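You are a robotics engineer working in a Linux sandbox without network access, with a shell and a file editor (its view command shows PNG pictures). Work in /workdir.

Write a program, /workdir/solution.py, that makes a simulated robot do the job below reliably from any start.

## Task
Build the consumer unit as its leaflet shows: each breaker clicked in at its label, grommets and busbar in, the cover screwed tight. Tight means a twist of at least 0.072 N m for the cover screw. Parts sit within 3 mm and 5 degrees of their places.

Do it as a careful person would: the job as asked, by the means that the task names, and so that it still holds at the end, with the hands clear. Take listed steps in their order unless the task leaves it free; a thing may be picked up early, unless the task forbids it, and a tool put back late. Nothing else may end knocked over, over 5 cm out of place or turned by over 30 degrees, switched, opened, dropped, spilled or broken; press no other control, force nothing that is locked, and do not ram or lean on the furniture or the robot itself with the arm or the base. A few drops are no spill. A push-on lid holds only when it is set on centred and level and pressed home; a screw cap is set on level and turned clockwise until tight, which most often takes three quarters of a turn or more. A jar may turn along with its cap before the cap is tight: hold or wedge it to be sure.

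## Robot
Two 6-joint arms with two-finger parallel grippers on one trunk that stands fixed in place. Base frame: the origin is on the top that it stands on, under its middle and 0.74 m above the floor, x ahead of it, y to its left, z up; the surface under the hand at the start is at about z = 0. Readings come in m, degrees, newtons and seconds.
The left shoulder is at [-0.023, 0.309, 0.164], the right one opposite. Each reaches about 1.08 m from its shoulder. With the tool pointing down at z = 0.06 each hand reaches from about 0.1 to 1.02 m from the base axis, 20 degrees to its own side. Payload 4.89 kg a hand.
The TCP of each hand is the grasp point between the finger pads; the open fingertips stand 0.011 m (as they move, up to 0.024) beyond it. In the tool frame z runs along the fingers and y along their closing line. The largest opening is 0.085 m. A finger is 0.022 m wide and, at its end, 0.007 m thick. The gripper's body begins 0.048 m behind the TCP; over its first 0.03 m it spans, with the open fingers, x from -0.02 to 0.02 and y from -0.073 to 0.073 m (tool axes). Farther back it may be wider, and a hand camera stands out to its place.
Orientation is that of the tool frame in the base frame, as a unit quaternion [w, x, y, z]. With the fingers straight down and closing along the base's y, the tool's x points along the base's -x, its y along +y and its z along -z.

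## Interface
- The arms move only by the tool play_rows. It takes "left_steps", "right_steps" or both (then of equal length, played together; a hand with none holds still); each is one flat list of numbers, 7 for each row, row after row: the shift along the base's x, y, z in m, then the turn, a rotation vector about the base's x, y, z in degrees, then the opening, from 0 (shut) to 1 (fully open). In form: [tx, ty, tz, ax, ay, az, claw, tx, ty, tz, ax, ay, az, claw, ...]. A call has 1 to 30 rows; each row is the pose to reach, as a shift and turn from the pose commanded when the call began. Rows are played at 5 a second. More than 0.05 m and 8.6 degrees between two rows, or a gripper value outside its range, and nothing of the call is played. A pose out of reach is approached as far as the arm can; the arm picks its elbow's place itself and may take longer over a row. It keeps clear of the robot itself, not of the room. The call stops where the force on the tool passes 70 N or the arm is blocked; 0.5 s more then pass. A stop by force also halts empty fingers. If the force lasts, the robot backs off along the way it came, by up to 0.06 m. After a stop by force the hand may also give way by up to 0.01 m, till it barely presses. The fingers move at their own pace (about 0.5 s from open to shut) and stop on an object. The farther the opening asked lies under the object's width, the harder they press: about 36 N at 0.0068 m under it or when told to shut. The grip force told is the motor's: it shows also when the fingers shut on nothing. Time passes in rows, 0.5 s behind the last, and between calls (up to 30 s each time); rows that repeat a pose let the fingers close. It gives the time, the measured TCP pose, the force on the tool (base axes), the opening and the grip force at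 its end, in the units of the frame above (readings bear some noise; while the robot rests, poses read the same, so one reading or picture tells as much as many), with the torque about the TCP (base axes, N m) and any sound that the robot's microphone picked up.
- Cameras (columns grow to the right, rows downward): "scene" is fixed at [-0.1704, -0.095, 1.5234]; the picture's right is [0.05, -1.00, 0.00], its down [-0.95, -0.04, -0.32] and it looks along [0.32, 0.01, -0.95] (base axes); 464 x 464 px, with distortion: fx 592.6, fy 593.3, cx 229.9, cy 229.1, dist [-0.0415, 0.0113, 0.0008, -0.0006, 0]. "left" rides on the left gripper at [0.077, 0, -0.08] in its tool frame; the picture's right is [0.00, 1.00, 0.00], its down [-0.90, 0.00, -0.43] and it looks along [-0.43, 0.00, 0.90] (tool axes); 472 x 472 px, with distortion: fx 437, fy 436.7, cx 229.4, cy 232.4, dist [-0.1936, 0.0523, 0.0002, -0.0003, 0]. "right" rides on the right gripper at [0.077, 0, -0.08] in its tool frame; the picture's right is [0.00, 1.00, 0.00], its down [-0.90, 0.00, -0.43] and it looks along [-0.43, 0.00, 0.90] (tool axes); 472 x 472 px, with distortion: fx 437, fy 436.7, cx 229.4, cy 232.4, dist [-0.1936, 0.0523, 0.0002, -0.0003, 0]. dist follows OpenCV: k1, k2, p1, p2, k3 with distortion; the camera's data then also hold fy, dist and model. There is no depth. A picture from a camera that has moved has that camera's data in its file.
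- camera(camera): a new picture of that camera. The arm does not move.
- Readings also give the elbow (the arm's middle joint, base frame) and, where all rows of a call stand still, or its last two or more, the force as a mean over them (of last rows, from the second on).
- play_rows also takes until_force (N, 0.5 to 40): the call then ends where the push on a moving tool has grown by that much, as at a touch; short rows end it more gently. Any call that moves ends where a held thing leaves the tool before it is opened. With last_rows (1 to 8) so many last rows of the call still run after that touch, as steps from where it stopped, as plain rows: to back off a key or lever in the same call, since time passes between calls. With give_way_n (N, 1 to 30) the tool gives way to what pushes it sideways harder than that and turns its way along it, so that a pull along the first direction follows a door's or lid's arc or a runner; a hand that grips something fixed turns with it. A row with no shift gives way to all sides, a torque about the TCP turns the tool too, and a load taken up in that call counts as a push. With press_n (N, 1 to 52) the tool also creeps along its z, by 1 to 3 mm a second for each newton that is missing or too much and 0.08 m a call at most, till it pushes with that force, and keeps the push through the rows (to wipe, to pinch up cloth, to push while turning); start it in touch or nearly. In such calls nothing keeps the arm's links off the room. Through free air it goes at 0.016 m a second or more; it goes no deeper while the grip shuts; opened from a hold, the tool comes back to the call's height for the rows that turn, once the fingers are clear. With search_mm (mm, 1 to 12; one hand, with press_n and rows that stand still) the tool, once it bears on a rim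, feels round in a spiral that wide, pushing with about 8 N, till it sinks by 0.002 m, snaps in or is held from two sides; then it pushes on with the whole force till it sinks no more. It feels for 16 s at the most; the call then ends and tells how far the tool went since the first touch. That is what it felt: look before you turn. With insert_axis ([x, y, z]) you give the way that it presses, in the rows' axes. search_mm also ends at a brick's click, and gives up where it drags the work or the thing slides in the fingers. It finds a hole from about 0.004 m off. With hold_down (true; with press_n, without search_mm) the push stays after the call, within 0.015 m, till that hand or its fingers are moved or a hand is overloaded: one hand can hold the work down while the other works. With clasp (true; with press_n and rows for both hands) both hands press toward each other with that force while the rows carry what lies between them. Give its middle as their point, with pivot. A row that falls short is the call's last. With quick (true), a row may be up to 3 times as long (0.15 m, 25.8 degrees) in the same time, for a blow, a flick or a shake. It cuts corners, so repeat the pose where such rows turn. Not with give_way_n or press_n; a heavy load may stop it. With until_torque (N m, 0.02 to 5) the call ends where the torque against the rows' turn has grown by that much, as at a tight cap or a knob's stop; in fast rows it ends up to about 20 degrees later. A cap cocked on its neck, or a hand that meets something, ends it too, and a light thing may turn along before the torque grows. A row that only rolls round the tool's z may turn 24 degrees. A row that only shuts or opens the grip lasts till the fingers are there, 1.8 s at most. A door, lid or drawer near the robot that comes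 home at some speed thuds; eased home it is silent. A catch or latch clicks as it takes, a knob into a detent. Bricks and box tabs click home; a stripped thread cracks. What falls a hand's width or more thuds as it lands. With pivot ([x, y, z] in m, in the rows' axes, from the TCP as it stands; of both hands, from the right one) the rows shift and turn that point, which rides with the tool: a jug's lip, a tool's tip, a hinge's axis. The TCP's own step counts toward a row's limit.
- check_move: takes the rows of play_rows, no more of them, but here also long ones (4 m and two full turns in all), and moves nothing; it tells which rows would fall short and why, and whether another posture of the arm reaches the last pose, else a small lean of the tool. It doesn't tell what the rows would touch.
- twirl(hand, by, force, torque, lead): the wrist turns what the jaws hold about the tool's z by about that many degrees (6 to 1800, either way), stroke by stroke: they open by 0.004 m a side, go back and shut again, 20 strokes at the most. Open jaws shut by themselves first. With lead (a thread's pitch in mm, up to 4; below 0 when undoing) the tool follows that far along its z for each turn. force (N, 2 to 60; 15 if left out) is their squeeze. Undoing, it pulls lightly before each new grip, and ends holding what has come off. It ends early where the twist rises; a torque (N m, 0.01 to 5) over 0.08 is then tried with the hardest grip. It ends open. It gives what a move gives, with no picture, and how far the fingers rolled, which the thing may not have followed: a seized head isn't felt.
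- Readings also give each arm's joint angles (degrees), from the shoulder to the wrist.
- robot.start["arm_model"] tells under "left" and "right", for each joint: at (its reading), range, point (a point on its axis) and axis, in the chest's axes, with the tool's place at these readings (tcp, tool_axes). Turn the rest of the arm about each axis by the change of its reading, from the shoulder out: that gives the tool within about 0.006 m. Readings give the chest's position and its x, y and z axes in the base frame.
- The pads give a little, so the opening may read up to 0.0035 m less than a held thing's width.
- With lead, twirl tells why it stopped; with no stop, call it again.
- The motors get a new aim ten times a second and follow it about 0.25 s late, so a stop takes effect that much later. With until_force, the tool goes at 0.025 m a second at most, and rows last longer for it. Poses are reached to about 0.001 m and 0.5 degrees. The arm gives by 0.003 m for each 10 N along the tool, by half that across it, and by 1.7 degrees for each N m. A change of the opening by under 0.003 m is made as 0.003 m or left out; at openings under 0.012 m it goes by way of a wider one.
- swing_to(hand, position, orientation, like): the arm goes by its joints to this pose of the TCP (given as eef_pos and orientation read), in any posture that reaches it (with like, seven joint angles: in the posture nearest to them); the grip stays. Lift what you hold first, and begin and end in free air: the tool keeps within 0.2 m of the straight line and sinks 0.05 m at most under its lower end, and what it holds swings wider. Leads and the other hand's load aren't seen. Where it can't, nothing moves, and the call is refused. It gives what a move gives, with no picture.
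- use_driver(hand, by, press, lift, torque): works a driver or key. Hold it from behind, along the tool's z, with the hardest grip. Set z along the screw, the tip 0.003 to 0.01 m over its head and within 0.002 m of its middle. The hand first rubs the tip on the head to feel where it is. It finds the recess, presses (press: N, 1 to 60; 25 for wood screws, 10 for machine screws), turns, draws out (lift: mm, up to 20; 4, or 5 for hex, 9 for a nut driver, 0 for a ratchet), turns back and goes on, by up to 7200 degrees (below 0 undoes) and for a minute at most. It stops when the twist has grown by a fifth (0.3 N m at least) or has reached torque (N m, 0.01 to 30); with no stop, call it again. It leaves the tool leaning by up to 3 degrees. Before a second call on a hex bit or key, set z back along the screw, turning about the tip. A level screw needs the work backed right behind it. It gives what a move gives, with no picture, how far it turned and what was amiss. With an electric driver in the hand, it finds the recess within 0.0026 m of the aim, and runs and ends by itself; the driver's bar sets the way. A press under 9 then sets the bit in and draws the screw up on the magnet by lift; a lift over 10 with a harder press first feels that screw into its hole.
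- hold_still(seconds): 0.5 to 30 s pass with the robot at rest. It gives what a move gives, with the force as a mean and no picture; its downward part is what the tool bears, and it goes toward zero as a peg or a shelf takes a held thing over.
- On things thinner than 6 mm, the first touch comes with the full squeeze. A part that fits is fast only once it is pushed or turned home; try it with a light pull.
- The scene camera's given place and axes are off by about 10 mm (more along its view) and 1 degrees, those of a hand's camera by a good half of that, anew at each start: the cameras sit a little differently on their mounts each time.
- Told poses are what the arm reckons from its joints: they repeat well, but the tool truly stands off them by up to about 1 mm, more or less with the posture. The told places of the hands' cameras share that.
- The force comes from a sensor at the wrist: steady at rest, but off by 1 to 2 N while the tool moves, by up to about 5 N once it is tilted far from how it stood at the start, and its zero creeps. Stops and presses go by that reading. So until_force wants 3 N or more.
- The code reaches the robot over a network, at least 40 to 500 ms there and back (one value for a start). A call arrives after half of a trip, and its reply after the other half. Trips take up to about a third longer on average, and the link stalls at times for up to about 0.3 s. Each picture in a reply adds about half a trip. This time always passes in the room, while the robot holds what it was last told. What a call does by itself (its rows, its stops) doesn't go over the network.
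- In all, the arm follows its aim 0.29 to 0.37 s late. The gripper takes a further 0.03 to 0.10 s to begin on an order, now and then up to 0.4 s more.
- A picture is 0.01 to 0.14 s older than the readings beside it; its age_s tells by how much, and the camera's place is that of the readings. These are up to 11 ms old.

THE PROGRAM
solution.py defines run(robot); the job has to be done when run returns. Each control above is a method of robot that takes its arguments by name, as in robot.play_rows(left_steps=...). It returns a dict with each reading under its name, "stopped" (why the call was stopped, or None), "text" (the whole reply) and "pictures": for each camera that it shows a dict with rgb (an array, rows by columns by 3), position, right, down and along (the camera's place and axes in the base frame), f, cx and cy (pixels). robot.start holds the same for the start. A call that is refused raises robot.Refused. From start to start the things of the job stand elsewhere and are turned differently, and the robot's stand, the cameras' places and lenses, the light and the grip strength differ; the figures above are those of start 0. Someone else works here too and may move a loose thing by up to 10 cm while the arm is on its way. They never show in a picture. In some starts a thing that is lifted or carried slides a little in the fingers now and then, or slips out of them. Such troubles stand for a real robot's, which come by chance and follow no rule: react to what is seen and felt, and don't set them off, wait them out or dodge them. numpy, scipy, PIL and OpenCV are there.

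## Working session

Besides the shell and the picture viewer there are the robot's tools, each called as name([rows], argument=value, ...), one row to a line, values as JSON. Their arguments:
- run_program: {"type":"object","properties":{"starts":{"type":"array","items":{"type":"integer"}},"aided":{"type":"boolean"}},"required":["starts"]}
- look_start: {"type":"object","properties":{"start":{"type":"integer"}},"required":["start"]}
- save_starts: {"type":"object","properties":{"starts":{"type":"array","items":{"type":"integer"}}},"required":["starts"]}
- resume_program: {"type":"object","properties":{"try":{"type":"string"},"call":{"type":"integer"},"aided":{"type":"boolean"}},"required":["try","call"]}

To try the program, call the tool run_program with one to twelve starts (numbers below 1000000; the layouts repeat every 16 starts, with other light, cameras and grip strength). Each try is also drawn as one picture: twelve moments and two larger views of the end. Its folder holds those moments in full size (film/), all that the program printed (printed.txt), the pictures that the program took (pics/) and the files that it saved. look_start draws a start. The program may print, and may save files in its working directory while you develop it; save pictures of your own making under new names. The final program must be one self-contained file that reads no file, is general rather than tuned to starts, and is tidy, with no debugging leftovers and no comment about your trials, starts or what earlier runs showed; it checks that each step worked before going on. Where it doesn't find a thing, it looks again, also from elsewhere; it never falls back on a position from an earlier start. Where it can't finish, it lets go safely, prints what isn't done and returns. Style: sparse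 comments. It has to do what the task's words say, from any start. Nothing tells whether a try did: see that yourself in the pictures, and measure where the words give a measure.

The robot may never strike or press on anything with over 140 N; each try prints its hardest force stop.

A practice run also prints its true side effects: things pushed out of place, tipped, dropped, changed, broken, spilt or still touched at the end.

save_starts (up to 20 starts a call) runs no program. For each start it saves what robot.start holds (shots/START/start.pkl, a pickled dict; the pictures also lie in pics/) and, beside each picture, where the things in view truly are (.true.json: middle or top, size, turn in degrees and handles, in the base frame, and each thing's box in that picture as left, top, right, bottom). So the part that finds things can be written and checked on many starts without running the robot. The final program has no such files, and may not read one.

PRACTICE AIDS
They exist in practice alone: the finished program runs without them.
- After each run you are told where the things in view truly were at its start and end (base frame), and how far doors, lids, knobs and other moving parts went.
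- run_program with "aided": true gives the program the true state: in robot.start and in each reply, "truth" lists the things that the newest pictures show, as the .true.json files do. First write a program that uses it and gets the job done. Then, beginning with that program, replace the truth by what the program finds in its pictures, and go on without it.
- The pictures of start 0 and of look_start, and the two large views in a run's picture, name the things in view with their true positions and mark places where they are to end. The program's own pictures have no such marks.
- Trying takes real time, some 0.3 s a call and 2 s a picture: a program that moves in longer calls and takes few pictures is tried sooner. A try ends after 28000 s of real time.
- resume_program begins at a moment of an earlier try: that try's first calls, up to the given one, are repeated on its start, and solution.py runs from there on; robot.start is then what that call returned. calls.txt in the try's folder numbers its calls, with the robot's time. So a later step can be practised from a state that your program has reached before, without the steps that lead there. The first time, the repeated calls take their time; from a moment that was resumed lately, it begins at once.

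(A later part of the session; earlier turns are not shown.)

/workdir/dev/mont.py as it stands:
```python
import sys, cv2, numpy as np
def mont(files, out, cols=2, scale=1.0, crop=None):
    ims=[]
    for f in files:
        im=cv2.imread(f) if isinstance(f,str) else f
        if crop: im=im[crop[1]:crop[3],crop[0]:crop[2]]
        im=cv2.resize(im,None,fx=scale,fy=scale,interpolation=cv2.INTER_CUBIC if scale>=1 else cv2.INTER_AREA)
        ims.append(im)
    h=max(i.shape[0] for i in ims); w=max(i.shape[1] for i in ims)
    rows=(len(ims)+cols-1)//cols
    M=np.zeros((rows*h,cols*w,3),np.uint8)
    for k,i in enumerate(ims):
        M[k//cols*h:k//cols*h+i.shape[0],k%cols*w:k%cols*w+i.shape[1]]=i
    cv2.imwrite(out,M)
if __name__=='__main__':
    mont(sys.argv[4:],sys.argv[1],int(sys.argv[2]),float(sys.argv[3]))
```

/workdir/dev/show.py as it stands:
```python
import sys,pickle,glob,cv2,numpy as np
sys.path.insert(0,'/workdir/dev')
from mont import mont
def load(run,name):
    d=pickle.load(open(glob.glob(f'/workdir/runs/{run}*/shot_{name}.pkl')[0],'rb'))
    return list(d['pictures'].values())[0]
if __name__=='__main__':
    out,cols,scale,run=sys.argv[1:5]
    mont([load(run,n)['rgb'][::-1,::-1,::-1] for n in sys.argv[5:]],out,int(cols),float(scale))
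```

View /workdir/v/a.png

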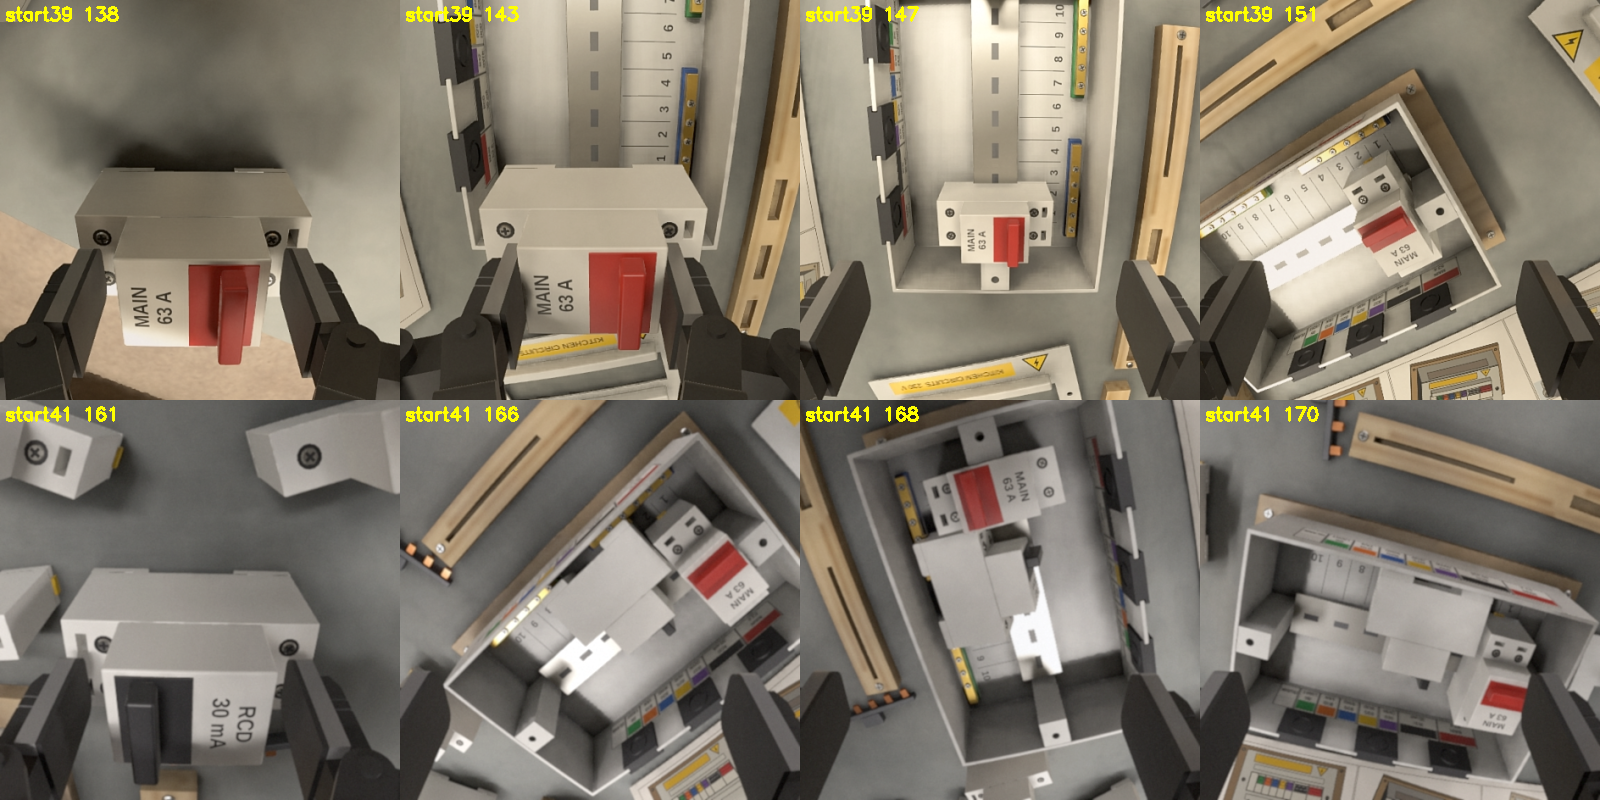

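```bash
cd /workdir && cat src/c_view.py src/e_find.py
```

```text
# ---------------------------------------------------------------- pictures and pose fitting

class View:
    """One picture. mount is the correction of the told camera pose, shared by a hand's pictures."""

    def __init__(self, picture, mount, hides=()):
        self.rgb = cv2.GaussianBlur(np.asarray(picture["rgb"], np.float32), (0, 0), 0.6)
        self.f = np.array([picture["f"], picture.get("fy", picture["f"])])
        self.c = np.array([picture["cx"], picture["cy"]])
        self.dist = np.array(picture.get("dist", np.zeros(5)), float)
        u, _, vt = np.linalg.svd(np.c_[picture["right"], picture["down"], picture["along"]])
        self.told = pose(picture["position"], u @ vt)
        self.mount, self.hides = mount, list(hides)
        self.size = np.array(self.rgb.shape[1::-1])
        slopes = np.linalg.norm(self.rgb[:, 2:] - self.rgb[:, :-2], axis=2) / 2
        self.grain = 0.4 + float(np.percentile(slopes, 35))

    @property
    def T(self):
        return self.told @ self.mount

    def project(self, points):
        T = self.T
        c = (points - T[:3, 3]) @ T[:3, :3]
        depth = np.maximum(c[..., 2], 1e-4)
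        x, y = np.clip(c[..., 0] / depth, -1.1, 1.1), np.clip(c[..., 1] / depth, -1.1, 1.1)
        k1, k2, p1, p2, k3 = self.dist
        r = x * x + y * y
        s = 1 + r * (k1 + r * (k2 + r * k3))
        bent = np.stack([x * s + 2 * p1 * x * y + p2 * (r + 2 * x * x),
                         y * s + 2 * p2 * x * y + p1 * (r + 2 * y * y)], -1)
        return bent * self.f + self.c

    def rays(self, uv):
        flat = cv2.undistortPoints(((uv - self.c) / self.f).reshape(-1, 1, 2), np.eye(3), self.dist).reshape(-1, 2)
        return unit(np.c_[flat, np.ones(len(flat))]) @ self.T[:3, :3].T

    def sample(self, uv):
        uv = np.asarray(uv, np.float32).reshape(len(uv), -1, 2)
        return cv2.remap(self.rgb, uv, None, cv2.INTER_LINEAR, borderMode=cv2.BORDER_REPLICATE)

    def frames(self, points):
        """Whether the patch that these points span reaches into the picture."""
        uv = self.project(points)
        return bool((uv.max(0) > 0).all() and (uv.min(0) < self.size).all())

    def sees(self, points, others=(), border=4):
        uv = self.project(points)
        free = ((uv > border) & (uv < self.size - 1 - border)).all(1)
        free[free] = in_sight(self.T[:3, 3], points[free], [*self.hides, *others])
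        return free


def in_sight(eye, points, things):
    free = np.ones(len(points), bool)
    for thing in things:
        if not free.any():
            break
        back = inv(thing.T)
        source = carry(back, eye)
        rays = carry(back, points[free]) - source
        radius = np.linalg.norm(thing.shape.bounds[1] - thing.shape.centre)
        if np.linalg.norm(np.cross(unit(rays), thing.shape.centre - source), axis=1).min() < radius:
            free[free] = thing.shape.cast(source, rays)[0] > 1 - 0.5 * MM / np.linalg.norm(rays, axis=1)
    return free


class Edges:
    """The edges of a shape that a view should show, and the steps in the picture near them."""

    def __init__(self, shape, T, view, others=()):
        self.view = view
        eye = carry(inv(T), view.T[:3, 3])
        P, along = shape.outline(eye)
        keep = view.sees(carry(T, P), others)
        P, along = P[keep], along[keep]
        across = np.cross(unit(P - eye), along)
        far = np.linalg.norm(P - eye, axis=1)
        keep = (shape.cast(eye, P - eye)[0] > 1 - 0.4 * MM / far) & (np.linalg.norm(across, axis=1) > 0.25)
        P, along = P[keep], along[keep]
        pixel = unit(across[keep]) * far[keep, None] / view.f[0]
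        pieces, faces = [], []
        for offset in (-2.2, -0.6, 0.6, 2.2):
            _, piece, axis = shape.cast(eye, P + offset * pixel - eye)
            pieces.append(piece)
            faces.append(np.where(piece < 0, -1, 3 * shape.paint[piece] + axis))
        lone = (faces[0] == faces[1]) & (faces[2] == faces[3])
        change = (shape.colour[pieces[2]] - shape.colour[pieces[1]]) * ((pieces[1] >= 0) & (pieces[2] >= 0))[:, None]
        plain = faces[1] == faces[2]
        self.P, self.along, self.pixel = P[lone], along[lone], pixel[lone]
        self.change = (unit(change) * (np.linalg.norm(change, axis=1) > 150)[:, None])[lone]
        self.weight = np.where(plain, 0.4, 1.0)[lone]

    def __len__(self):
        return len(self.P)

    def search(self, T, reach):
        view, P = self.view, carry(T, self.P)
        self.uv = view.project(P)
        along = unit(view.project(carry(T, self.P + 0.2 * MM * self.along)) - self.uv)
        normal = np.c_[-along[:, 1], along[:, 0]]
        side = view.project(carry(T, self.P + self.pixel)) - self.uv
        self.normal = normal * np.where((normal * side).sum(1) < 0, -1, 1)[:, None]
        s = np.arange(-reach - 1.25, reach + 1.3, 0.5)
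        grid = self.uv[:, None] + s[:, None] * self.normal[:, None]
        profile = sum(view.sample(grid + k * along[:, None]) for k in (-1.2, 0, 1.2)) / 3
        slope = (profile[:, 3:] - profile[:, :-3]) / 1.5
        signed = np.maximum((slope * self.change[:, None]).sum(-1), 0)
        g = np.where(self.change.any(1)[:, None], signed, np.linalg.norm(slope, axis=-1))
        a, b, c = g[:, :-2], g[:, 1:-1], g[:, 2:]
        peak = (b >= a) & (b > c)
        self.at = s[2:-3] + 0.25 + 0.25 * (a - c) / np.where(peak, a - 2 * b + c, -np.inf)
        b = b * peak
        self.strength = b ** 2 / (b ** 2 + (2.5 * view.grain) ** 2 + 0.1 * b.max(1, keepdims=True) ** 2)
        return self

    def pin(self, T):
        """Keeps only the steps that lie on the edges in this pose."""
        self.search(T, 2)
        miss, good, _, _ = self.match(T, 1.6)
        self.at, self.strength = miss[:, None], (good / self.weight)[:, None]
        return self

    def match(self, T, width):
        """Misses in pixels, their weights, the points, and how the misses change as the points move."""
        P = carry(T, self.P)
        uv = self.view.project(P)
        miss = self.at - ((uv - self.uv) * self.normal).sum(1)[:, None]
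        good = self.strength / (1 + (miss / width) ** 2) ** 2
        n, best = np.arange(len(P)), good.argmax(1)
        slope = np.stack([((self.view.project(P + 1e-5 * e) - uv) * self.normal).sum(1) for e in (X, Y, Z)], 1)
        return miss[n, best], good[n, best] * self.weight, P, slope / 1e-5


def nudge(T, x, pivot, axes):
    R = from_rotvec(axes @ x[3:])
    return pose(pivot + R @ (T[:3, 3] - pivot) + axes @ x[:3], R @ T[:3, :3])


def twist_rows(P, slope, pivot, axes):
    return np.c_[slope @ axes, np.cross(P - pivot, slope) @ axes]


def spread(mm, deg):
    return np.r_[np.multiply(mm, MM), np.radians(deg)]


ON_TABLE, TILTED = spread((20, 20, 1.0), (0.4, 0.4, 20)), spread((10, 10, 5), (8, 8, 10))


def fit(shape, T0, views, sigma=ON_TABLE, axes=np.eye(3), reaches=(6, 4, 2.5, 2), others=(), pivot=None, slack=0.7):
    """The pose near T0 at which the shape's edges lie on the pictures', the share that do, and their count.

    Each picture may have been taken some slack (mm) off its told place."""
    pivot = carry(T0, shape.centre) if pivot is None else pivot
    views = [v for v in views if v.frames(carry(T0, shape.corners))]
    sigma = np.r_[sigma, np.full(3 * len(views), slack * MM + 1e-6)]
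    x, T, seen = np.zeros(len(sigma)), T0, []

    def shown(i):
        return pose(x[6 + 3 * i:9 + 3 * i]) @ T

    for k, reach in enumerate(reaches):
        if k % 2 == 0:
            seen = [(i, e) for i, e in enumerate(Edges(shape, T, v, others) for v in views) if len(e)]
        for i, e in seen:
            e.search(shown(i), reach)
        for width in (0.8, 0.55, 0.4):
            H, b = np.diag(sigma ** -2.0), -x / sigma ** 2
            for i, e in seen:
                miss, w, P, slope = e.match(shown(i), width * reach)
                J, own = np.c_[twist_rows(P, slope, pivot + axes @ x[:3], axes), slope], np.r_[:6, 6 + 3 * i:9 + 3 * i]
                H[np.ix_(own, own)] += J.T @ (J * w[:, None])
                b[own] += J.T @ (miss * w)
            x = x + np.linalg.solve(H, b)
            T = nudge(T0, x[:6], pivot, axes)
    count = sum(e.weight.sum() for _, e in seen)
    return T, sum(e.match(shown(i), 1.6)[1].sum() for i, e in seen) / max(count, 1), count


def tones(shape, T, views, others=()):
    """The colour that each paint shows on the shape's upper faces, and what lies around it, per picture."""
    found = []
    for view in views:
        uv = view.project(carry(T, shape.corners))
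        low, high = np.maximum(uv.min(0) - 8, 2), np.minimum(uv.max(0) + 8, view.size - 3)
        if (high - low < 10).any():
            continue
        step = max(1, math.sqrt((high - low).prod() / 3000))
        uv = np.stack(np.meshgrid(*(np.arange(a, b, step) for a, b in zip(low, high))), -1).reshape(-1, 2)
        eye, rays = view.T[:3, 3], view.rays(uv)
        depth, piece, axis = shape.cast(carry(inv(T), eye), rays @ T[:3, :3])
        depth = np.where(piece < 0, np.linalg.norm(carry(T, shape.centre) - eye), depth)
        clear = view.sees(eye + rays * depth[:, None], others) & ((piece < 0) | (axis == np.abs(T[2, :3]).argmax()))
        colours, paint = view.sample(uv)[:, 0], np.where(piece < 0, -1, shape.paint[piece])
        names = [*PAINT, "around"]
        found.append({names[k]: np.median(colours[clear & (paint == k)], 0) + 1
                      for k in set(paint) if (clear & (paint == k)).sum() * step ** 2 >= 20})
    return found


def contrast(seen, a, b):
    """The log ratio of two paints' colours; None where no picture shows both."""
    ratios = [np.log(t[a] / t[b]) for t in seen if a in t and b in t]
    return np.median(ratios, 0) if ratios else None


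def tint(ratio):
    hue = ratio - ratio.mean()
    return np.r_[hue / max(0.3, np.linalg.norm(hue)), 0.5 * np.clip(ratio.mean(), -1.5, 0)]


def unlikeness(ratio, paint):
    """How far a colour, given as a log ratio to white, is from a paint."""
    if ratio is None:
        return 1.0
    return float(np.linalg.norm(tint(ratio) - tint(0.6 * np.log(np.divide(PAINT[paint], PAINT["white"])))))


# ---------------------------------------------------------------- searching the table

CELL, BINS = 0.002, 12


def unveiled(view, things):
    """Which pixels show none of these things."""
    coarse = view.size // 4 + 1
    rays, eye = view.rays(np.indices(coarse).reshape(2, -1).T * 4.0), view.T[:3, 3]
    ground = eye + rays * (eye[2] / np.maximum(-rays[:, 2:], 0.1))
    free = in_sight(eye, ground, things).reshape(coarse)
    free = cv2.erode(free.astype(np.uint8), np.ones((3, 3), np.uint8))
    u, v = ((np.arange(n) + 2) // 4 for n in view.size)
    return free[np.ix_(u.clip(0, coarse[0] - 1), v.clip(0, coarse[1] - 1))].T > 0


def edge_rays(view, free):
    """The picture's edge points as pairs of rays, a step apart along the edge, and their strengths."""
    gx, gy = (cv2.Sobel(view.rgb, cv2.CV_32F, *d) / 8 for d in ((1, 0), (0, 1)))
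    xx, yy, xy = (gx * gx).sum(2), (gy * gy).sum(2), (gx * gy).sum(2)
    size = np.sqrt(xx + yy)
    v, u = np.nonzero((size > 1.5 * view.grain) & free)
    angle = np.arctan2(2 * xy[v, u], (xx - yy)[v, u]) / 2
    uv, normal = np.c_[u, v].astype(float), np.c_[np.cos(angle), np.sin(angle)]
    a, c = (ndimage.map_coordinates(size, (uv + s * normal).T[::-1], order=1) for s in (-1, 1))
    b = size[v, u]
    peak = (b >= a) & (b > c) & ((uv > 1) & (uv < view.size - 2)).all(1)
    uv = (uv + normal * (0.5 * (a - c) / np.where(peak, a - 2 * b + c, -1))[:, None])[peak]
    strength = (b ** 2 / (b ** 2 + (3 * view.grain) ** 2))[peak]
    return view.rays(uv), view.rays(uv + normal[peak, ::-1] * [-1, 1]), strength


class Survey:
    """Edges of many pictures, laid on level planes: at their own height they agree."""

    def __init__(self, views, low, high):
        self.views, self.low = views, np.array(low, float)
        self.size = np.ceil((np.array(high) - low) / CELL).astype(int)
        self.free = [unveiled(v, v.hides) for v in views]
        self.forget([])

    def forget(self, known):
        """Leaves out the edges that these things account for."""
        self.bare = [free & unveiled(v, known) for v, free in zip(self.views, self.free)]
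        self.rays, self.levels = [edge_rays(v, bare) for v, bare in zip(self.views, self.bare)], {}

    def grid(self, every, z):
        coarse = self.size // every + 1
        return np.c_[self.low + np.indices(coarse).reshape(2, -1).T * every * CELL, np.full(coarse.prod(), z)], coarse

    def spread_out(self, values, coarse, every):
        warp = np.array([[every, 0, 0], [0, every, 0]], float)
        return cv2.warpAffine(values.reshape(coarse).astype(np.float32), warp, tuple(map(int, self.size[::-1])),
                              borderMode=cv2.BORDER_REPLICATE)

    def cover(self, z):
        """How many pictures show each cell of this level."""
        (grid, coarse), count = self.grid(6, z), 0
        for view, free in zip(self.views, self.free):
            uv = view.project(grid)
            u, v = np.clip(uv, 0, view.size - 1).astype(int).T
            count = count + (free[v, u] & ((uv > 1) & (uv < view.size - 2)).all(1))
        return self.spread_out(count, coarse, 6)

    def level(self, z):
        z = round(z / 0.003) * 0.003
        if z not in self.levels:
            total = np.zeros((*self.size, BINS), np.float32)
            for view, (a, b, strength) in zip(self.views, self.rays):
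                eye = view.T[:3, 3]
                p, q = (eye[:2] + r[:, :2] * ((z - eye[2]) / np.minimum(r[:, 2], -1e-3))[:, None] for r in (a, b))
                cell = np.round((p - self.low) / CELL).astype(int)
                keep = ((cell >= 0) & (cell < self.size)).all(1) & (a[:, 2] < -0.4)
                if not keep.any():
                    continue
                bins = np.arctan2(*(q - p)[keep].T[::-1]) / np.pi * BINS
                first = cell[keep].min(0)
                i, j = (cell[keep] - first).T
                marks = np.zeros((i.max() + 1, j.max() + 1, BINS), np.float32)
                for k in (np.floor(bins), np.ceil(bins)):
                    np.maximum.at(marks, (i, j, k.astype(int) % BINS), strength[keep])
                marks = cv2.addWeighted(marks, 1 / 3, cv2.dilate(marks, np.ones((3, 3), np.uint8)), 2 / 3, 0)
                total[first[0]:first[0] + len(marks), first[1]:first[1] + marks.shape[1]] += marks
            total = np.ascontiguousarray(total.transpose(2, 0, 1)) / (np.maximum(self.cover(z), 1) + 0.7)
            self.levels[z] = (100 * np.clip(total - cv2.blur(total.mean(0), (9, 9)), 0, 1)).astype(np.uint8)
        return self.levels[z]

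    def sweep(self, shape, rest, most, span=180, taken=()):
        """The likeliest poses of a shape that rests like this, with their shares of matching edges."""
        centre = carry(rest, shape.centre) * [1, 1, 0]
        points, tangents = shape.outline(carry(inv(rest), centre + Z))
        P, along = carry(rest, points) - centre, tangents @ rest[:3, :3].T
        eyes = [carry(inv(rest), centre + rz(a) @ [0.3, 0, 1]) for a in range(45, 360, 90)]
        open_sky = sum(shape.cast(eye, points - eye)[0] > 1 - 0.8 * MM for eye in eyes)
        keep = np.flatnonzero((np.abs(along[:, 2]) < 0.9) & (open_sky >= 3) & (P[:, 2] < 0.085))
        keep = keep[np.unique(np.linspace(0, len(keep) - 1, 70).astype(int))]
        P, along = P[keep], along[keep]
        radius = np.hypot(P[:, 0], P[:, 1]).max()
        size = np.ptp(P, axis=0)
        slim = [1.1 * size[0], 0] if size[0] > 1.5 * size[1] and size[1] < 0.03 else None
        pad, (n, m) = int(radius / CELL) + 2, self.size
        maps = {z: np.pad(self.level(z), ((0, 0), (pad, pad), (pad, pad))) for z in set(P[:, 2].round(3))}
        best, yaws = np.zeros((n, m), np.uint16), np.zeros((n, m), np.float32)
        for yaw in np.linspace(-span, span, math.ceil(2 * span / min(10, math.degrees(0.004 / radius))) + 1):
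            cells = np.round((P @ rz(yaw).T)[:, :2] / CELL).astype(int) + pad
            bins = np.round((np.arctan2(along[:, 1], along[:, 0]) + math.radians(yaw)) / np.pi * BINS).astype(int)
            total = np.zeros((n, m), np.uint16)
            for z, k, (i, j) in zip(P[:, 2].round(3), bins % BINS, cells):
                total += maps[z][k, i:i + n, j:j + m]
            if slim:
                step = np.round(rz(yaw)[:2, :2] @ slim / CELL).astype(int)
                total = cv2.subtract(total, (np.roll(total, step, (0, 1)) + np.roll(total, -step, (0, 1))) // 3)
            yaws[total > best] = yaw
            best = np.maximum(best, total)
        for thing in taken:
            self.fill(best, carry(thing.T, thing.shape.corners), 0)
        found = []
        for _ in range(most):
            i, j = np.unravel_index(best.argmax(), best.shape)
            place = pose([*(self.low + CELL * np.array([i, j])), 0], rz(yaws[i, j]))
            found.append((best[i, j] / 100 / len(P), place @ pose(-centre) @ rest))
            cv2.circle(best, (int(j), int(i)), 5, 0, -1)
        return found

    def pick_out(self, wanted, known, tilted, least=0.55, hints=()):
        """The things that show best; wanted holds (name, shape, rests, how many), hints (name, pose)."""
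        found, things = [], []
        for name, shape, rests, count in wanted:
            guesses = [T for rest in rests for _, T in self.sweep(shape, rest, count + 2, taken=known)]
            for T in guesses + [T for hinted, T in hints if hinted == name]:
                T, score, seen = fit(shape, T, self.views, reaches=(5, 3, 2, 2), others=known)
                found.append((score * (seen > 25), count, Thing(name, shape, T)))
                if tilted and score > 0.3:
                    T, score, seen = fit(shape, T, self.views, TILTED, reaches=(10, 8, 6, 4, 3, 2), others=known)
                    found.append(((score - 0.07) * (seen > 25), count, Thing(name, shape, T)))
        for score, count, thing in sorted(found, key=lambda f: -f[0]):
            if score > least and sum(t.name == thing.name for t in things) < count and not overlaps(thing, things):
                things.append(thing)
        return things

    def specks(self, most):
        """Small, lone, glinting spots on the bare table, the plainest first."""
        grid, coarse = self.grid(1, 0.003)
        total, count = np.zeros((2, *coarse), np.float32)
        for view, bare in zip(self.views, self.bare):
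            light = np.log(view.rgb.mean(2) + 8)
            busy = cv2.GaussianBlur(np.abs(light - cv2.GaussianBlur(light, (0, 0), 2.5)), (0, 0), 1.5)
            uv = view.project(grid).reshape(*coarse, 2).astype(np.float32)
            shown = cv2.remap(bare.astype(np.float32), uv, None, cv2.INTER_NEAREST)
            total += shown * np.sqrt(cv2.remap(busy, uv, None, cv2.INTER_LINEAR))
            count += shown
        busy = (total / (count + 0.1)) ** 2
        ring = np.abs(np.hypot(*np.indices((21, 21)) - 10) - 8.5) < 1.5
        lone = cv2.GaussianBlur(busy, (0, 0), 2) - 0.6 * cv2.dilate(busy, ring.astype(np.uint8))
        lone[cv2.erode(count, np.ones((3, 3), np.uint8)) < 1] = 0
        found = []
        for _ in range(most):
            i, j = np.unravel_index(lone.argmax(), lone.shape)
            found.append((float(lone[i, j]), np.array([*(self.low + CELL * np.array([i, j])), 0.003])))
            cv2.circle(lone, (int(j), int(i)), 7, 0, -1)
        return found

    def fill(self, chart, points, value):
        cells = np.round((points[:, :2] - self.low) / CELL).astype(np.int32)[:, ::-1]
        cv2.fillConvexPoly(chart, cv2.convexHull(np.ascontiguousarray(cells)), value)

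    def foreign(self, things):
        """Blocks around the coloured patches of the table that no known thing accounts for."""
        grid, coarse = self.grid(3, 0.01)
        seen, coloured = np.zeros((2, len(grid)))
        for view in self.views:
            free = view.sees(grid, things)
            if free.sum() > 100:
                colours = np.log(view.sample(view.project(grid[free]))[:, 0] + 8)
                hues = colours[:, [0, 2]] - colours[:, [1]]
                seen[free] += 1
                coloured[free] += np.linalg.norm(hues - np.median(hues, 0), axis=1) > 0.2
        mask = (self.spread_out(coloured > 0.7 * seen, coarse, 3) > 0.5).astype(np.uint8)
        mask = cv2.morphologyEx(mask, cv2.MORPH_OPEN, np.ones((7, 7), np.uint8))
        blocks = []
        for outline in cv2.findContours(mask, cv2.RETR_EXTERNAL, cv2.CHAIN_APPROX_SIMPLE)[0]:
            middle, size, yaw = cv2.minAreaRect(np.ascontiguousarray(outline[..., ::-1]))
            a, b = np.array(size) * CELL / 2 / MM
            if min(a, b) > 16:
                shape = Shape([box("wood", a + 3, b + 3, (0, 25)), box("wood", a - 15, b - 15, (0, 85))], 1000)
                blocks.append(Thing("foreign", shape, pose([*(self.low + CELL * np.array(middle)), 0], rz(yaw))))
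        return blocks


ROUGH = spread((20, 20, 10), (0.8, 0.8, 5))


def spot_box(view, around, reach, rest, span):
    """Where one picture, taken at its word, has the box."""
    guesses = Survey([view], around[:2] - reach - 0.15, around[:2] + reach + 0.15).sweep(BASE, rest, 3, span)
    fits = [fit(BASE, T @ turn(rz(a)), [view], ROUGH, reaches=(8, 6, 4, 3, 2, 2)) for _, T in guesses for a in (0, 180)]
    return max(fits, key=lambda f: f[1] * f[2] ** 0.3)


def calibrate(mount, T, views):
    """Fits the box and the hand camera's true place together; mount is changed in place."""
    mount[:] = np.eye(4)
    pinned = []
    for view in views:
        place, score, _ = spot_box(view, T[:3, 3], 0.02, turn(rz(heading(T[:3, 0]))), 2)
        if score > 0.5:
            pinned.append((place, Edges(BASE, place, view).pin(place)))
    if len(pinned) < 3:
        return T, 0.0
    yaw = heading(sum(place[:3, 0] for place, _ in pinned))
    pinned = [e for place, e in pinned if place[:3, 0] @ rz(yaw)[:, 0] > 0]
    T = T0 = pose(T[:3, 3] * [1, 1, 0], rz(yaw))
    x, sigma = np.zeros(12), np.r_[spread((30, 30, 0.5), (0.2, 0.2, 10)), spread((5, 5, 9), (0.6, 0.6, 0.6))]
    for reach in (100, 20, 4, 3, 2):
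        seen = pinned if reach > 10 else [Edges(BASE, T, v).search(T, reach) for v in views]
        for width in (0.8, 0.55, 0.4):
            H, b = np.diag(sigma ** -2.0), -x / sigma ** 2
            for e in seen:
                miss, w, P, slope = e.match(T, width * reach)
                J = np.c_[twist_rows(P, slope, T[:3, 3], np.eye(3)),
                          -twist_rows(P, slope, e.view.T[:3, 3], e.view.told[:3, :3])]
                H += J.T @ (J * w[:, None])
                b += J.T @ (miss * w)
            x = x + np.linalg.solve(H, b)
            T, mount[:] = nudge(T0, x[:6], T0[:3, 3], np.eye(3)), pose(x[6:9], from_rotvec(x[9:]))
    return T, sorted(e.match(T, 1.6)[1].sum() / max(e.weight.sum(), 1) for e in seen)[1]
```

```bash
cd /workdir && cat src/b_shapes.py src/e_screw.py; cat dev/rec.py
```

```text
# ---------------------------------------------------------------- shapes (sizes in mm)

PAINT = {
    "white": (225, 222, 215), "black": (45, 45, 45), "grey": (105, 105, 108), "steel": (150, 148, 145),
    "wood": (205, 165, 110), "copper": (175, 105, 55), "red": (190, 35, 35), "orange": (225, 105, 35),
    "yellow": (230, 185, 40), "green": (35, 140, 65), "blue": (40, 85, 175), "purple": (110, 65, 160),
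}


def box(paint, x, y, z, rounded=False, solid=True):
    """A block or an upright cylinder; a side is a (low, high) pair or a half width."""
    ends = np.array([sorted(s) if isinstance(s, tuple) else (-s, s) for s in (x, y, z)], float) * MM
    return ends[:, 0], ends[:, 1], paint, rounded, solid


def rod(paint, x, y, r, z, solid=True):
    return box(paint, (x - r, x + r), (y - r, y + r), z, True, solid)


def patch(paint, x, y, z):
    return box(paint, x, y, (z - 0.4, z + 0.02), solid=False)


def spot(paint, x, y, r, z):
    return rod(paint, x, y, r, (z - 0.4, z + 0.02), solid=False)


class Shape:
    def __init__(self, pieces, step=3.0):
        self.lo, self.hi = np.array([p[0] for p in pieces]), np.array([p[1] for p in pieces])
        self.colour = np.array([PAINT[p[2]] for p in pieces], float)
        self.paint = np.array([list(PAINT).index(p[2]) for p in pieces])
        self.round = np.array([p[3] for p in pieces])
        self.solid = np.array([p[4] for p in pieces])
        self.mid, self.half = (self.lo + self.hi) / 2, (self.hi - self.lo) / 2
        self.bounds = np.array([self.lo.min(0), self.hi.max(0)])
        self.centre = self.bounds.mean(0)
        self.corners = np.array([c for k in np.flatnonzero(self.solid)
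                                 for c in itertools.product(*zip(self.lo[k], self.hi[k]))])
        self.step = step * MM
        self.points, self.tangents = self.trace_edges()

    def paint_at(self, points):
        d = np.abs(points[:, None] - self.mid)
        in_circle = np.hypot(d[..., 0], d[..., 1]) < self.half[:, 0]
        inside = (d < self.half).all(-1) & (in_circle | ~self.round)
        last = len(self.lo) - 1 - inside[:, ::-1].argmax(1)
        return np.where(inside.any(1), self.paint[last], -1)

    def trace_edges(self):
        """Points on the creases and paint borders, with their directions."""
        rows = []
        for mid, half, rounded in zip(self.mid, self.half, self.round):
            if rounded:
                for a in np.linspace(0, 360, max(10, int(9 * half[0] / self.step)), endpoint=False):
                    R = rz(a)
                    rows += [(mid + half[0] * R[:, 0] + s * half[2] * Z, R[:, 1], R[:, 0], Z) for s in (-1, 1)]
                continue
            for t, u, v in ((X, Y, Z), (Y, Z, X), (Z, X, Y)):
                length = 2 * half @ t
                n = max(1, round(length / self.step)) if length > 1.5 * MM else 0
                rows += [(mid + ((k + 0.5) / n - 0.5) * length * t + (a * u + b * v) * half, t, u, v)
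                         for k in range(n) for a in (-1, 1) for b in (-1, 1)]
        P, T, U, V = np.array(rows).transpose(1, 0, 2)
        around = np.array([self.paint_at(P + 0.15 * MM * (a * U + b * V))
                           for a, b in ((1, 1), (1, -1), (-1, -1), (-1, 1))])
        filled = (around >= 0).sum(0)
        top = np.sort(around, 0)
        real = (filled % 2 == 1) | ((filled == 2) & (top[2] != top[3]))
        _, first = np.unique(np.round(np.c_[P / (0.2 * MM), np.abs(T)][real]), axis=0, return_index=True)
        return P[real][first], T[real][first]

    def outline(self, eye):
        """The edge points, and the sides of the cylinders as seen from eye."""
        P, T = [self.points], [self.tangents]
        for k in np.flatnonzero(self.round & (self.half[:, 2] > MM)):
            side = unit(np.cross(Z, eye - self.mid[k])) * self.half[k, 0]
            n = max(2, round(2 * self.half[k, 2] / self.step))
            axis = self.mid[k] + np.outer((2 * np.arange(n) + 1) / n - 1, Z * self.half[k, 2])
            P += [axis + side, axis - side]
            T += [np.tile(Z, (2 * n, 1))]
        return np.concatenate(P), np.concatenate(T)

    def cast(self, eye, rays):
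        """For each ray: how far it gets (in ray lengths), the piece it meets and that face's axis."""
        rays = np.where(np.abs(rays) < 1e-9, 1e-9, rays)[:, None]
        a, b = (self.lo - eye) / rays, (self.hi - eye) / rays
        near, far = np.minimum(a, b), np.maximum(a, b)
        if self.round.any():
            o, d = (eye - self.mid[self.round])[:, :2], rays[..., :2]
            dd, od = (d * d).sum(-1), (o * d).sum(-1)
            disc = od ** 2 - dd * ((o * o).sum(-1) - self.half[self.round, 0] ** 2)
            root = np.where(disc > 0, np.sqrt(np.abs(disc)), -dd)
            near[:, self.round, :2] = ((-od - root) / dd)[..., None]
            far[:, self.round, :2] = ((-od + root) / dd)[..., None]
        enter = near.max(-1)
        enter = np.where((enter < far.min(-1)) & (enter > 0), enter, np.inf)
        piece = enter.argmin(1)
        n = np.arange(len(piece))
        return enter[n, piece], np.where(np.isfinite(enter[n, piece]), piece, -1), near[n, piece].argmax(-1)


class Thing:
    def __init__(self, name, shape, T):
        self.name, self.shape, self.T = name, shape, T

    @property
    def middle(self):
        return carry(self.T, self.shape.centre)


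# Each part's frame is the one it has in the finished unit: x along the rail, y to the far wall, z up.

def breaker_shape(ways, paint):
    w = 9 * ways - 0.25
    pieces = [box("white", w, 41, (4.5, 45.5)), box("white", w, 22.1, (45.5, 70.7))]
    pieces += [box("white", w, (s * 17.7, s * 41), (0, 4.5)) for s in (-1, 1)]
    if paint:
        pieces += [patch(paint, w - 1.5, (-19, 1), 70.7), box(paint, w - 2.5, (-14.6, -8.2), (70.7, 80))]
        for x in (np.arange(ways) - (ways - 1) / 2) * 18:
            pieces += [spot("black", x, s * 29.3, 2.8, 45.8) for s in (-1, 1)]
            pieces += [patch("black", (x - 3.7, x + 3.7), (-36.7, -33.3), 45.5)]
    return Shape(pieces)


def base_shape():
    far = (72, 74.9)
    pieces = [box("wood", 135.8, 84.9, (0, 11.3)), box("white", 115.9, 74.9, (11.3, 14.2)),
              box("white", 115.9, (-74.9, -72), (14.2, 82)), box("white", 115.9, far, (14.2, 54)),
              box("steel", 90.3, 17.3, (14.2, 21.7))]
    for s in (-1, 1):
        pieces += [box("white", (s * 113, s * 115.9), 74.9, (14.2, 82)),
                   box("white", (s * 90.3, s * 115.9), 10, (14.2, 82)), spot("black", s * 104, 0, 2.5, 82),
                   box("white", (s * 14.1, s * 45.9), far, (54, 82)),
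                   box("white", (s * 74.1, s * 115.9), far, (54, 82))]
    pieces += [patch("grey", (k * 25 - 6, k * 25 + 6), 2.5, 21.7) for k in range(-3, 4)]
    return Shape(pieces, 6)


def cover_shape():
    pieces = []
    for s in (-1, 1):
        pieces += [box("white", 115.9, (s * 23.3, s * 74.8), (0, 2.6)),
                   box("white", (s * 90.7, s * 115.9), 23.3, (0, 2.6)),
                   box("white", 86.9, (s * 31.4, s * 42.5), (2.6, 17.8)), spot("black", s * 104, 0, 2.9, 2.6)]
    return Shape(pieces + [patch("yellow", (-52, 92), (-68.9, -49), 2.6)], 6)


BASE, COVER = base_shape(), cover_shape()
GROMMET = Shape([box("black", 13.7, 1.8, (3, 30.2))]
                + [box("black", 17, (s * 1.8, s * 4.5), (0, 30.2)) for s in (-1, 1)], 2)
BUSBAR = Shape([box("grey", 52.8, 4.4, (9.5, 13.9)), box("grey", 10.7, 4, (13.9, 26.6))]
               + [box("copper", (x - 3, x + 3), 1, (0, 9.5)) for x in range(-45, 46, 18)], 2.5)
SCREW = Shape([rod("steel", 0, 0, 4.4, (0, 3.8)), rod("steel", 0, 0, 2.3, (-14, 0))], 1.2)
RACK = Shape([box("wood", 170, 16, (0, 14)), patch("copper", (45.5, 154.5), 2.2, 14)]
             + [patch("copper", (x - 18, x + 18), 5, 14) for x in (-140, -80, -20)], 6)
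HOLDER = Shape([box("wood", 39.8, 13.9, (0, 16))] + [spot("black", x, 0, 2.5, 16) for x in (-20, 20)], 4)
BLOCK = Shape([box("wood", 52.4, 35, (0, 69.9)), spot("black", 0, 0, 4, 69.9)], 5)
DRIVER = Shape([rod("steel", 0, 0, 3.2, (0, 90)), rod("black", 0, 0, 12, (90, 114)), box("red", 3.9, (-31, 20), (98.3, 106)),
                box("black", 21.1, 12.8, (126, 191)), box("yellow", 19.8, 19.8, (114, 219.2)),
                patch("black", 5.1, 1, 219.2), patch("black", 1, 5.1, 219.2)], 3)
LEAFLET = Shape([box("white", 210.5, (0, 312), (-3, 0))], 10)
LEAFLET_BULK = Shape([box("white", 213, (-5, 318), (-190, 0))], 1000)


# ---------------------------------------------------------------- seeing screws

def screw_outline(T, eye):
    """Points around a screw's silhouette, and the way out at each."""
    sight = unit(carry(inv(T), eye))
    side = unit(np.cross(Z, sight))
    front = np.cross(side, Z) * np.sign(sight[2])
    marks = [(s * r * side + z * Z, s * side) for r, low, high in ((2.25, -13.6, 0), (4.3, 0, 3.8))
             for z in np.arange(low + 0.5, high) for s in (-1, 1)]
    for r, z, way, hidden in ((1.95, -13.8, -1, 0), (3.8, 3.8, 1, 0), (4.3, 0, -1, 2.75)):
        for t in np.arange(0.4 - r, r, 0.9):
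            if abs(t) >= hidden:
                d = math.sqrt(r * r - t * t)
                marks.append((t * side - way * d * front + z * Z, t * abs(sight[2]) * side + way * max(d, 0.2 * r) * Z))
    points, out = np.array(marks).transpose(1, 0, 2)
    return carry(T, points * MM), unit(out) @ T[:3, :3].T


def match_screw(poses, shifts, views, others=()):
    """Of these poses and shifts, the one with the best outline, glints within and calm without; and its score."""
    scores, middle = np.zeros((len(poses), len(shifts))), carry(poses[0], SCREW.centre)
    for view in views:
        light = np.log(view.rgb.mean(2) + 12)
        busy = cv2.GaussianBlur(np.abs(light - cv2.GaussianBlur(light, (0, 0), 1.5)), (0, 0), 0.8)
        chart = np.dstack([cv2.Sobel(light, -1, 1, 0) / 8, cv2.Sobel(light, -1, 0, 1) / 8, busy / (busy + 0.015)])
        slide = (view.project(middle + shifts) - view.project(middle))[:, None]
        scale = view.f[0] * MM / np.linalg.norm(middle - view.T[:3, 3])
        for row, T in zip(scores, poses):
            points, out = screw_outline(T, view.T[:3, 3])
            shown, uv = view.sees(points, others), view.project(points)
            if shown.sum() >= 12:
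                uv, out = uv[shown], unit(view.project(points + 1e-4 * out) - uv)[shown]
                on, within, without = (cv2.remap(chart, np.float32(uv + mm * scale * out + slide), None, cv2.INTER_LINEAR)
                                       for mm in (0, -1.2, 1.8))
                step = np.abs((on[..., :2] * out).sum(-1))
                row += (step / (step + 0.04) + 0.5 * (within[..., 2] - without[..., 2])).sum(1) / (0.3 * len(shown) + 0.7 * len(uv))
    i, k = np.unravel_index(scores.argmax(), scores.shape)
    return pose(shifts[k]) @ poses[i], scores[i, k] / len(views)


def lattice(reach, step):
    ticks = np.arange(-reach, reach + step / 2, step) * MM
    return np.array([(x, y, 0) for x in ticks for y in ticks])


SCREW_LYING = pose((0, 0, 0.0041), ry(79.5))


def lying_screw(near, views, others, reach, yaw=None):
    """The pose and the score of a screw that lies within reach (mm) of a point."""
    def turned(point, headings):
        rest = pose(-carry(SCREW_LYING, SCREW.centre) * [1, 1, 0]) @ SCREW_LYING
        return [pose(point * [1, 1, 0], rz(a)) @ rest for a in headings]

    T, _ = match_screw(turned(near, range(0, 360, 8) if yaw is None else [yaw]), lattice(reach, 0.6), views, others)
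    yaws = heading(T[:3, 2]) + np.arange(-9, 10, 1.5) if yaw is None else [yaw]
    return match_screw(turned(carry(T, SCREW.centre), yaws), lattice(1, 0.2), views, others)


# ---- development only: recording
import pickle, time, sys, traceback, glob, os
class Rec:
    def __init__(s, robot, n=0):
        s.r, s.start, s.Refused, s.n = robot, robot.start, robot.Refused, n
        s.f = open('rec.pkl', 'ab'); s.put('start', {}, robot.start); s.log = open('log.txt', 'a'); s.clock = 0; s.truth = robot.start.get('truth')
    def put(s, name, kw, reply):
        r = dict(reply)
        if r.get('pictures'): r['pictures'] = {k: dict(p, rgb=cv2.imencode('.png', np.asarray(p['rgb']))[1]) for k, p in r['pictures'].items()}
        pickle.dump((name, kw, r), s.f); s.f.flush()
    def __getattr__(s, name):
        if name.startswith('__'): raise AttributeError(name)
        def call(**kw):
            s.n += 1
            try: reply = getattr(s.r, name)(**kw)
            except s.Refused as e:
                s.put(name, kw, {'refused': str(e)}); print(s.n, name, 'REFUSED', e, file=s.log, flush=True); raise
            s.put(name, kw, reply); s.clock = reply.get('clock', s.clock); s.truth = reply.get('truth') or s.truth
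            h = next((k[:-6] for k in kw if k.endswith('_steps')), kw.get('hand', kw.get('camera')))
            o = {k: v for k, v in kw.items() if not k.endswith('_steps')}
            t = reply['text']; t = t.split('chest axes')[-1].split('\n', 1)[1:] if 'chest axes' in t else [t]
            print(s.n, s.clock, name, h, len(kw.get(f'{h}_steps', [])) // 7, o, reply.get(f'{h}_eef_pos', ''), reply.get(f'{h}_ft_force', ''), reply.get(f'{h}_finger_gap', ''), ' | '.join(t).replace('\n', ' | ')[:600], file=s.log, flush=True)
            return reply
        return call
def save_state(bench, name):
    r = bench.robot; bench.robot = None
    class P(pickle.Pickler):
        def persistent_id(s, o):
            if isinstance(o, type) and o.__name__ in globals() and globals()[o.__name__] is o: return ('g', o.__name__)
            if isinstance(o, Kind): return ('k', next(k for k, v in KINDS.items() if v is o))
            if isinstance(o, Shape):
                for k, v in globals().items():
                    if v is o: return ('g', k)
    with open('state_%s_%d.pkl' % (name, r.n), 'wb') as f: P(f).dump(bench)
    bench.robot = r
def load_state(path):
    class U(pickle.Unpickler):
        def persistent_load(s, p): return KINDS[p[1]] if p[0] == 'k' else globals()[p[1]]
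    b = U(open(path, 'rb')).load()
    b.__dict__.setdefault('shunned', [])
    for a in b.arms: a.__dict__.setdefault('stalls', [])
    return b
REC = [None]
def note(*a):
    f = lambda x: np.round(x, 1 if np.abs(x).max() > 3 else 2).tolist() if isinstance(x, np.ndarray) else round(float(x), 4 if abs(x) < .1 else 2) if isinstance(x, (float, np.floating)) else str(x)[:90]
    if REC[0] is not None:
        with open('notes.txt', 'a') as h: print(getattr(REC[0], 'n', ''), *map(f, a), file=h)
def resume(robot, path):
    """continue from a saved state"""
    path = glob.glob('/workdir/runs/' + path)[0]
    r = REC[0] = Rec(robot, int(path.split('_')[-1][:-4])); b = load_state(path); b.robot = r
    for a in b.arms: a.read(robot.start)
    return r, b
def true_of(r, name, p):
    return min((t for t in r.truth or [] if t['name'] == name), key=lambda t: np.linalg.norm(t['centre'] - p), default=None)
def devrun(robot, path=None, last=99):
    t = time.time()
    if path and ',' in path:
        def off(p):
            b = load_state(glob.glob('/workdir/runs/' + p)[0])
            return sum(np.linalg.norm(a.T[:3, 3] - robot.start[a.name + '_eef_pos']) for a in b.arms)
        path = min(path.split(','), key=off)
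    if path: r, b = resume(robot, path); first = int(path.split('state_')[1][:2]) + 1
    else: r = REC[0] = Rec(robot); b = Bench(r); first = 0
    try:
        for k, (name, step) in list(enumerate(steps(b)))[first:last + 1]:
            note('==', k, name, round(r.clock), round(time.time() - t)); step(); save_state(b, '%02d' % k)
        note('== DONE', round(r.clock), round(time.time() - t), round(time.process_time()), __import__('resource').getrusage(0).ru_maxrss // 1000)
    except (Trouble, robot.Refused) as e: note('== FAILED', name, e); print('FAILED', name, e)
    except Exception: note('== CRASH'); open('crash.txt', 'w').write(traceback.format_exc()); print(traceback.format_exc()[-200:]); return
    if last == 99: Work(b).clear_hands()
```

```bash
cd /workdir/dev && export OMP_NUM_THREADS=1 OPENBLAS_NUM_THREADS=1 && cat t_det.py lib.py | head -90; cat ../runs/029_start32/notes.txt | head -20
```

```text
from replay import *
import json
def truth(s):
    seen={}
    for f in glob.glob(f'/workdir/shots/{s}/pics/*.true.json'):
        for t in json.load(open(f))['things']: seen[(t['name'],tuple(t.get('centre',[])))]=t
    return [t for t in seen.values() if 'centre' in t and 'way bar' not in t['name'] and 'shaft' not in t['name']]
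def setup(s):
    b,vs=views_of(f'00[78]_start{s}')
    for a,(m,T) in zip(b.arms,pickle.load(open(f'/workdir/dev/cal_{s}.pkl','rb'))): a.mount[:]=m; a.box=T
    return b,vs
def resting(shape,R,lift=0.0):
    return pose((0,0,lift-(shape.corners@R[2]).min()),R)
if __name__=='__main__':
  for s in map(int,sys.argv[1:]):
    b,vs=setup(s); t=time.time(); y0=b.arms[0].box[1,3]
    S=Survey(vs,(-0.06,y0-0.58),(0.7,y0+0.58)); tr=truth(s)
    B1,B2=breaker_shape(1,None),breaker_shape(2,None); I=np.eye(3)
    for name,sh,rest,n in [('leaf',LEAFLET,pose((0,0,.005),rx(55)),3),('cover',COVER,shift(z=.006),3),('rack',RACK,pose(),3),('holder',HOLDER,pose(),3),('block',BLOCK,pose(),3),
        ('B1',B1,pose(),10),('B2',B2,pose(),4),('B2ly',B2,resting(B2,ry(90)),4),('grom',GROMMET,pose(),8),('bus',BUSBAR,pose(),4),('busly',BUSBAR,resting(BUSBAR,rx(90)),4)]:
        t=time.time(); f=S.sweep(sh,rest,n); t1=time.time()-t; o=[]
        for sc,T in f:
            T,s2,c=fit(sh,T,vs,reaches=(5,3,2,2)); m=carry(T,sh.centre); k=min(tr,key=lambda q:np.linalg.norm(q['centre']-m)); d=np.linalg.norm(k['centre']-m)
            o.append(f"{sc:.2f}/{s2:.2f} "+(f"{k['name'][:6]}{d*1000:.0f}" if d<0.012 else f"({m[0]:.2f},{m[1]:.2f})"))
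        print(s,name,'%.1f %.1f'%(t1,time.time()-t-t1),' | '.join(o),flush=True)
import glob,pickle,sys,os
sys.path.insert(0,'/workdir/dev')
for f in sorted(glob.glob('/workdir/src/*.py')): exec(compile(open(f).read(),f,'exec'))
from mont import mont
from show import load
def draw(view,things,scale=3,reach=2,crop=True,others=(),gam=0.8,size=None):
    im=(255*(np.clip(view.rgb,0,255)[...,::-1]/255)**gam).astype(np.uint8)
    pts=[]
    for shape,T in things:
        e=Edges(shape,T,view,others)
        if len(e):
            e.search(T,reach); m,w,_,_=e.match(T,1.6); pts+=list(zip(e.uv,w/e.weight))
    o=np.zeros(2)
    if crop and pts:
        U=np.array([p[0] for p in pts]); c=(U.min(0)+U.max(0))/2; h=(U.max(0)-U.min(0)).max()/2+12
        o=c-h; scale=(size or 450)/(2*h); n=int(size or 450)
    else: n=int(472*scale)
    im=cv2.warpAffine(im,np.array([[scale,0,-o[0]*scale],[0,scale,-o[1]*scale]]),(n,n),flags=cv2.INTER_CUBIC)
    for uv,w in pts: cv2.circle(im,tuple(int(x) for x in np.round((uv-o)*scale*16)),18,(0,int(255*min(1,2*w)),int(255*min(1,2-2*w))),-1,cv2.LINE_AA,4)
    return im
def note(*a): pass
0 == 0 finding the parts 0 0
53 driver 0.64
110 == FAILED finding the parts can't find the busbar
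```

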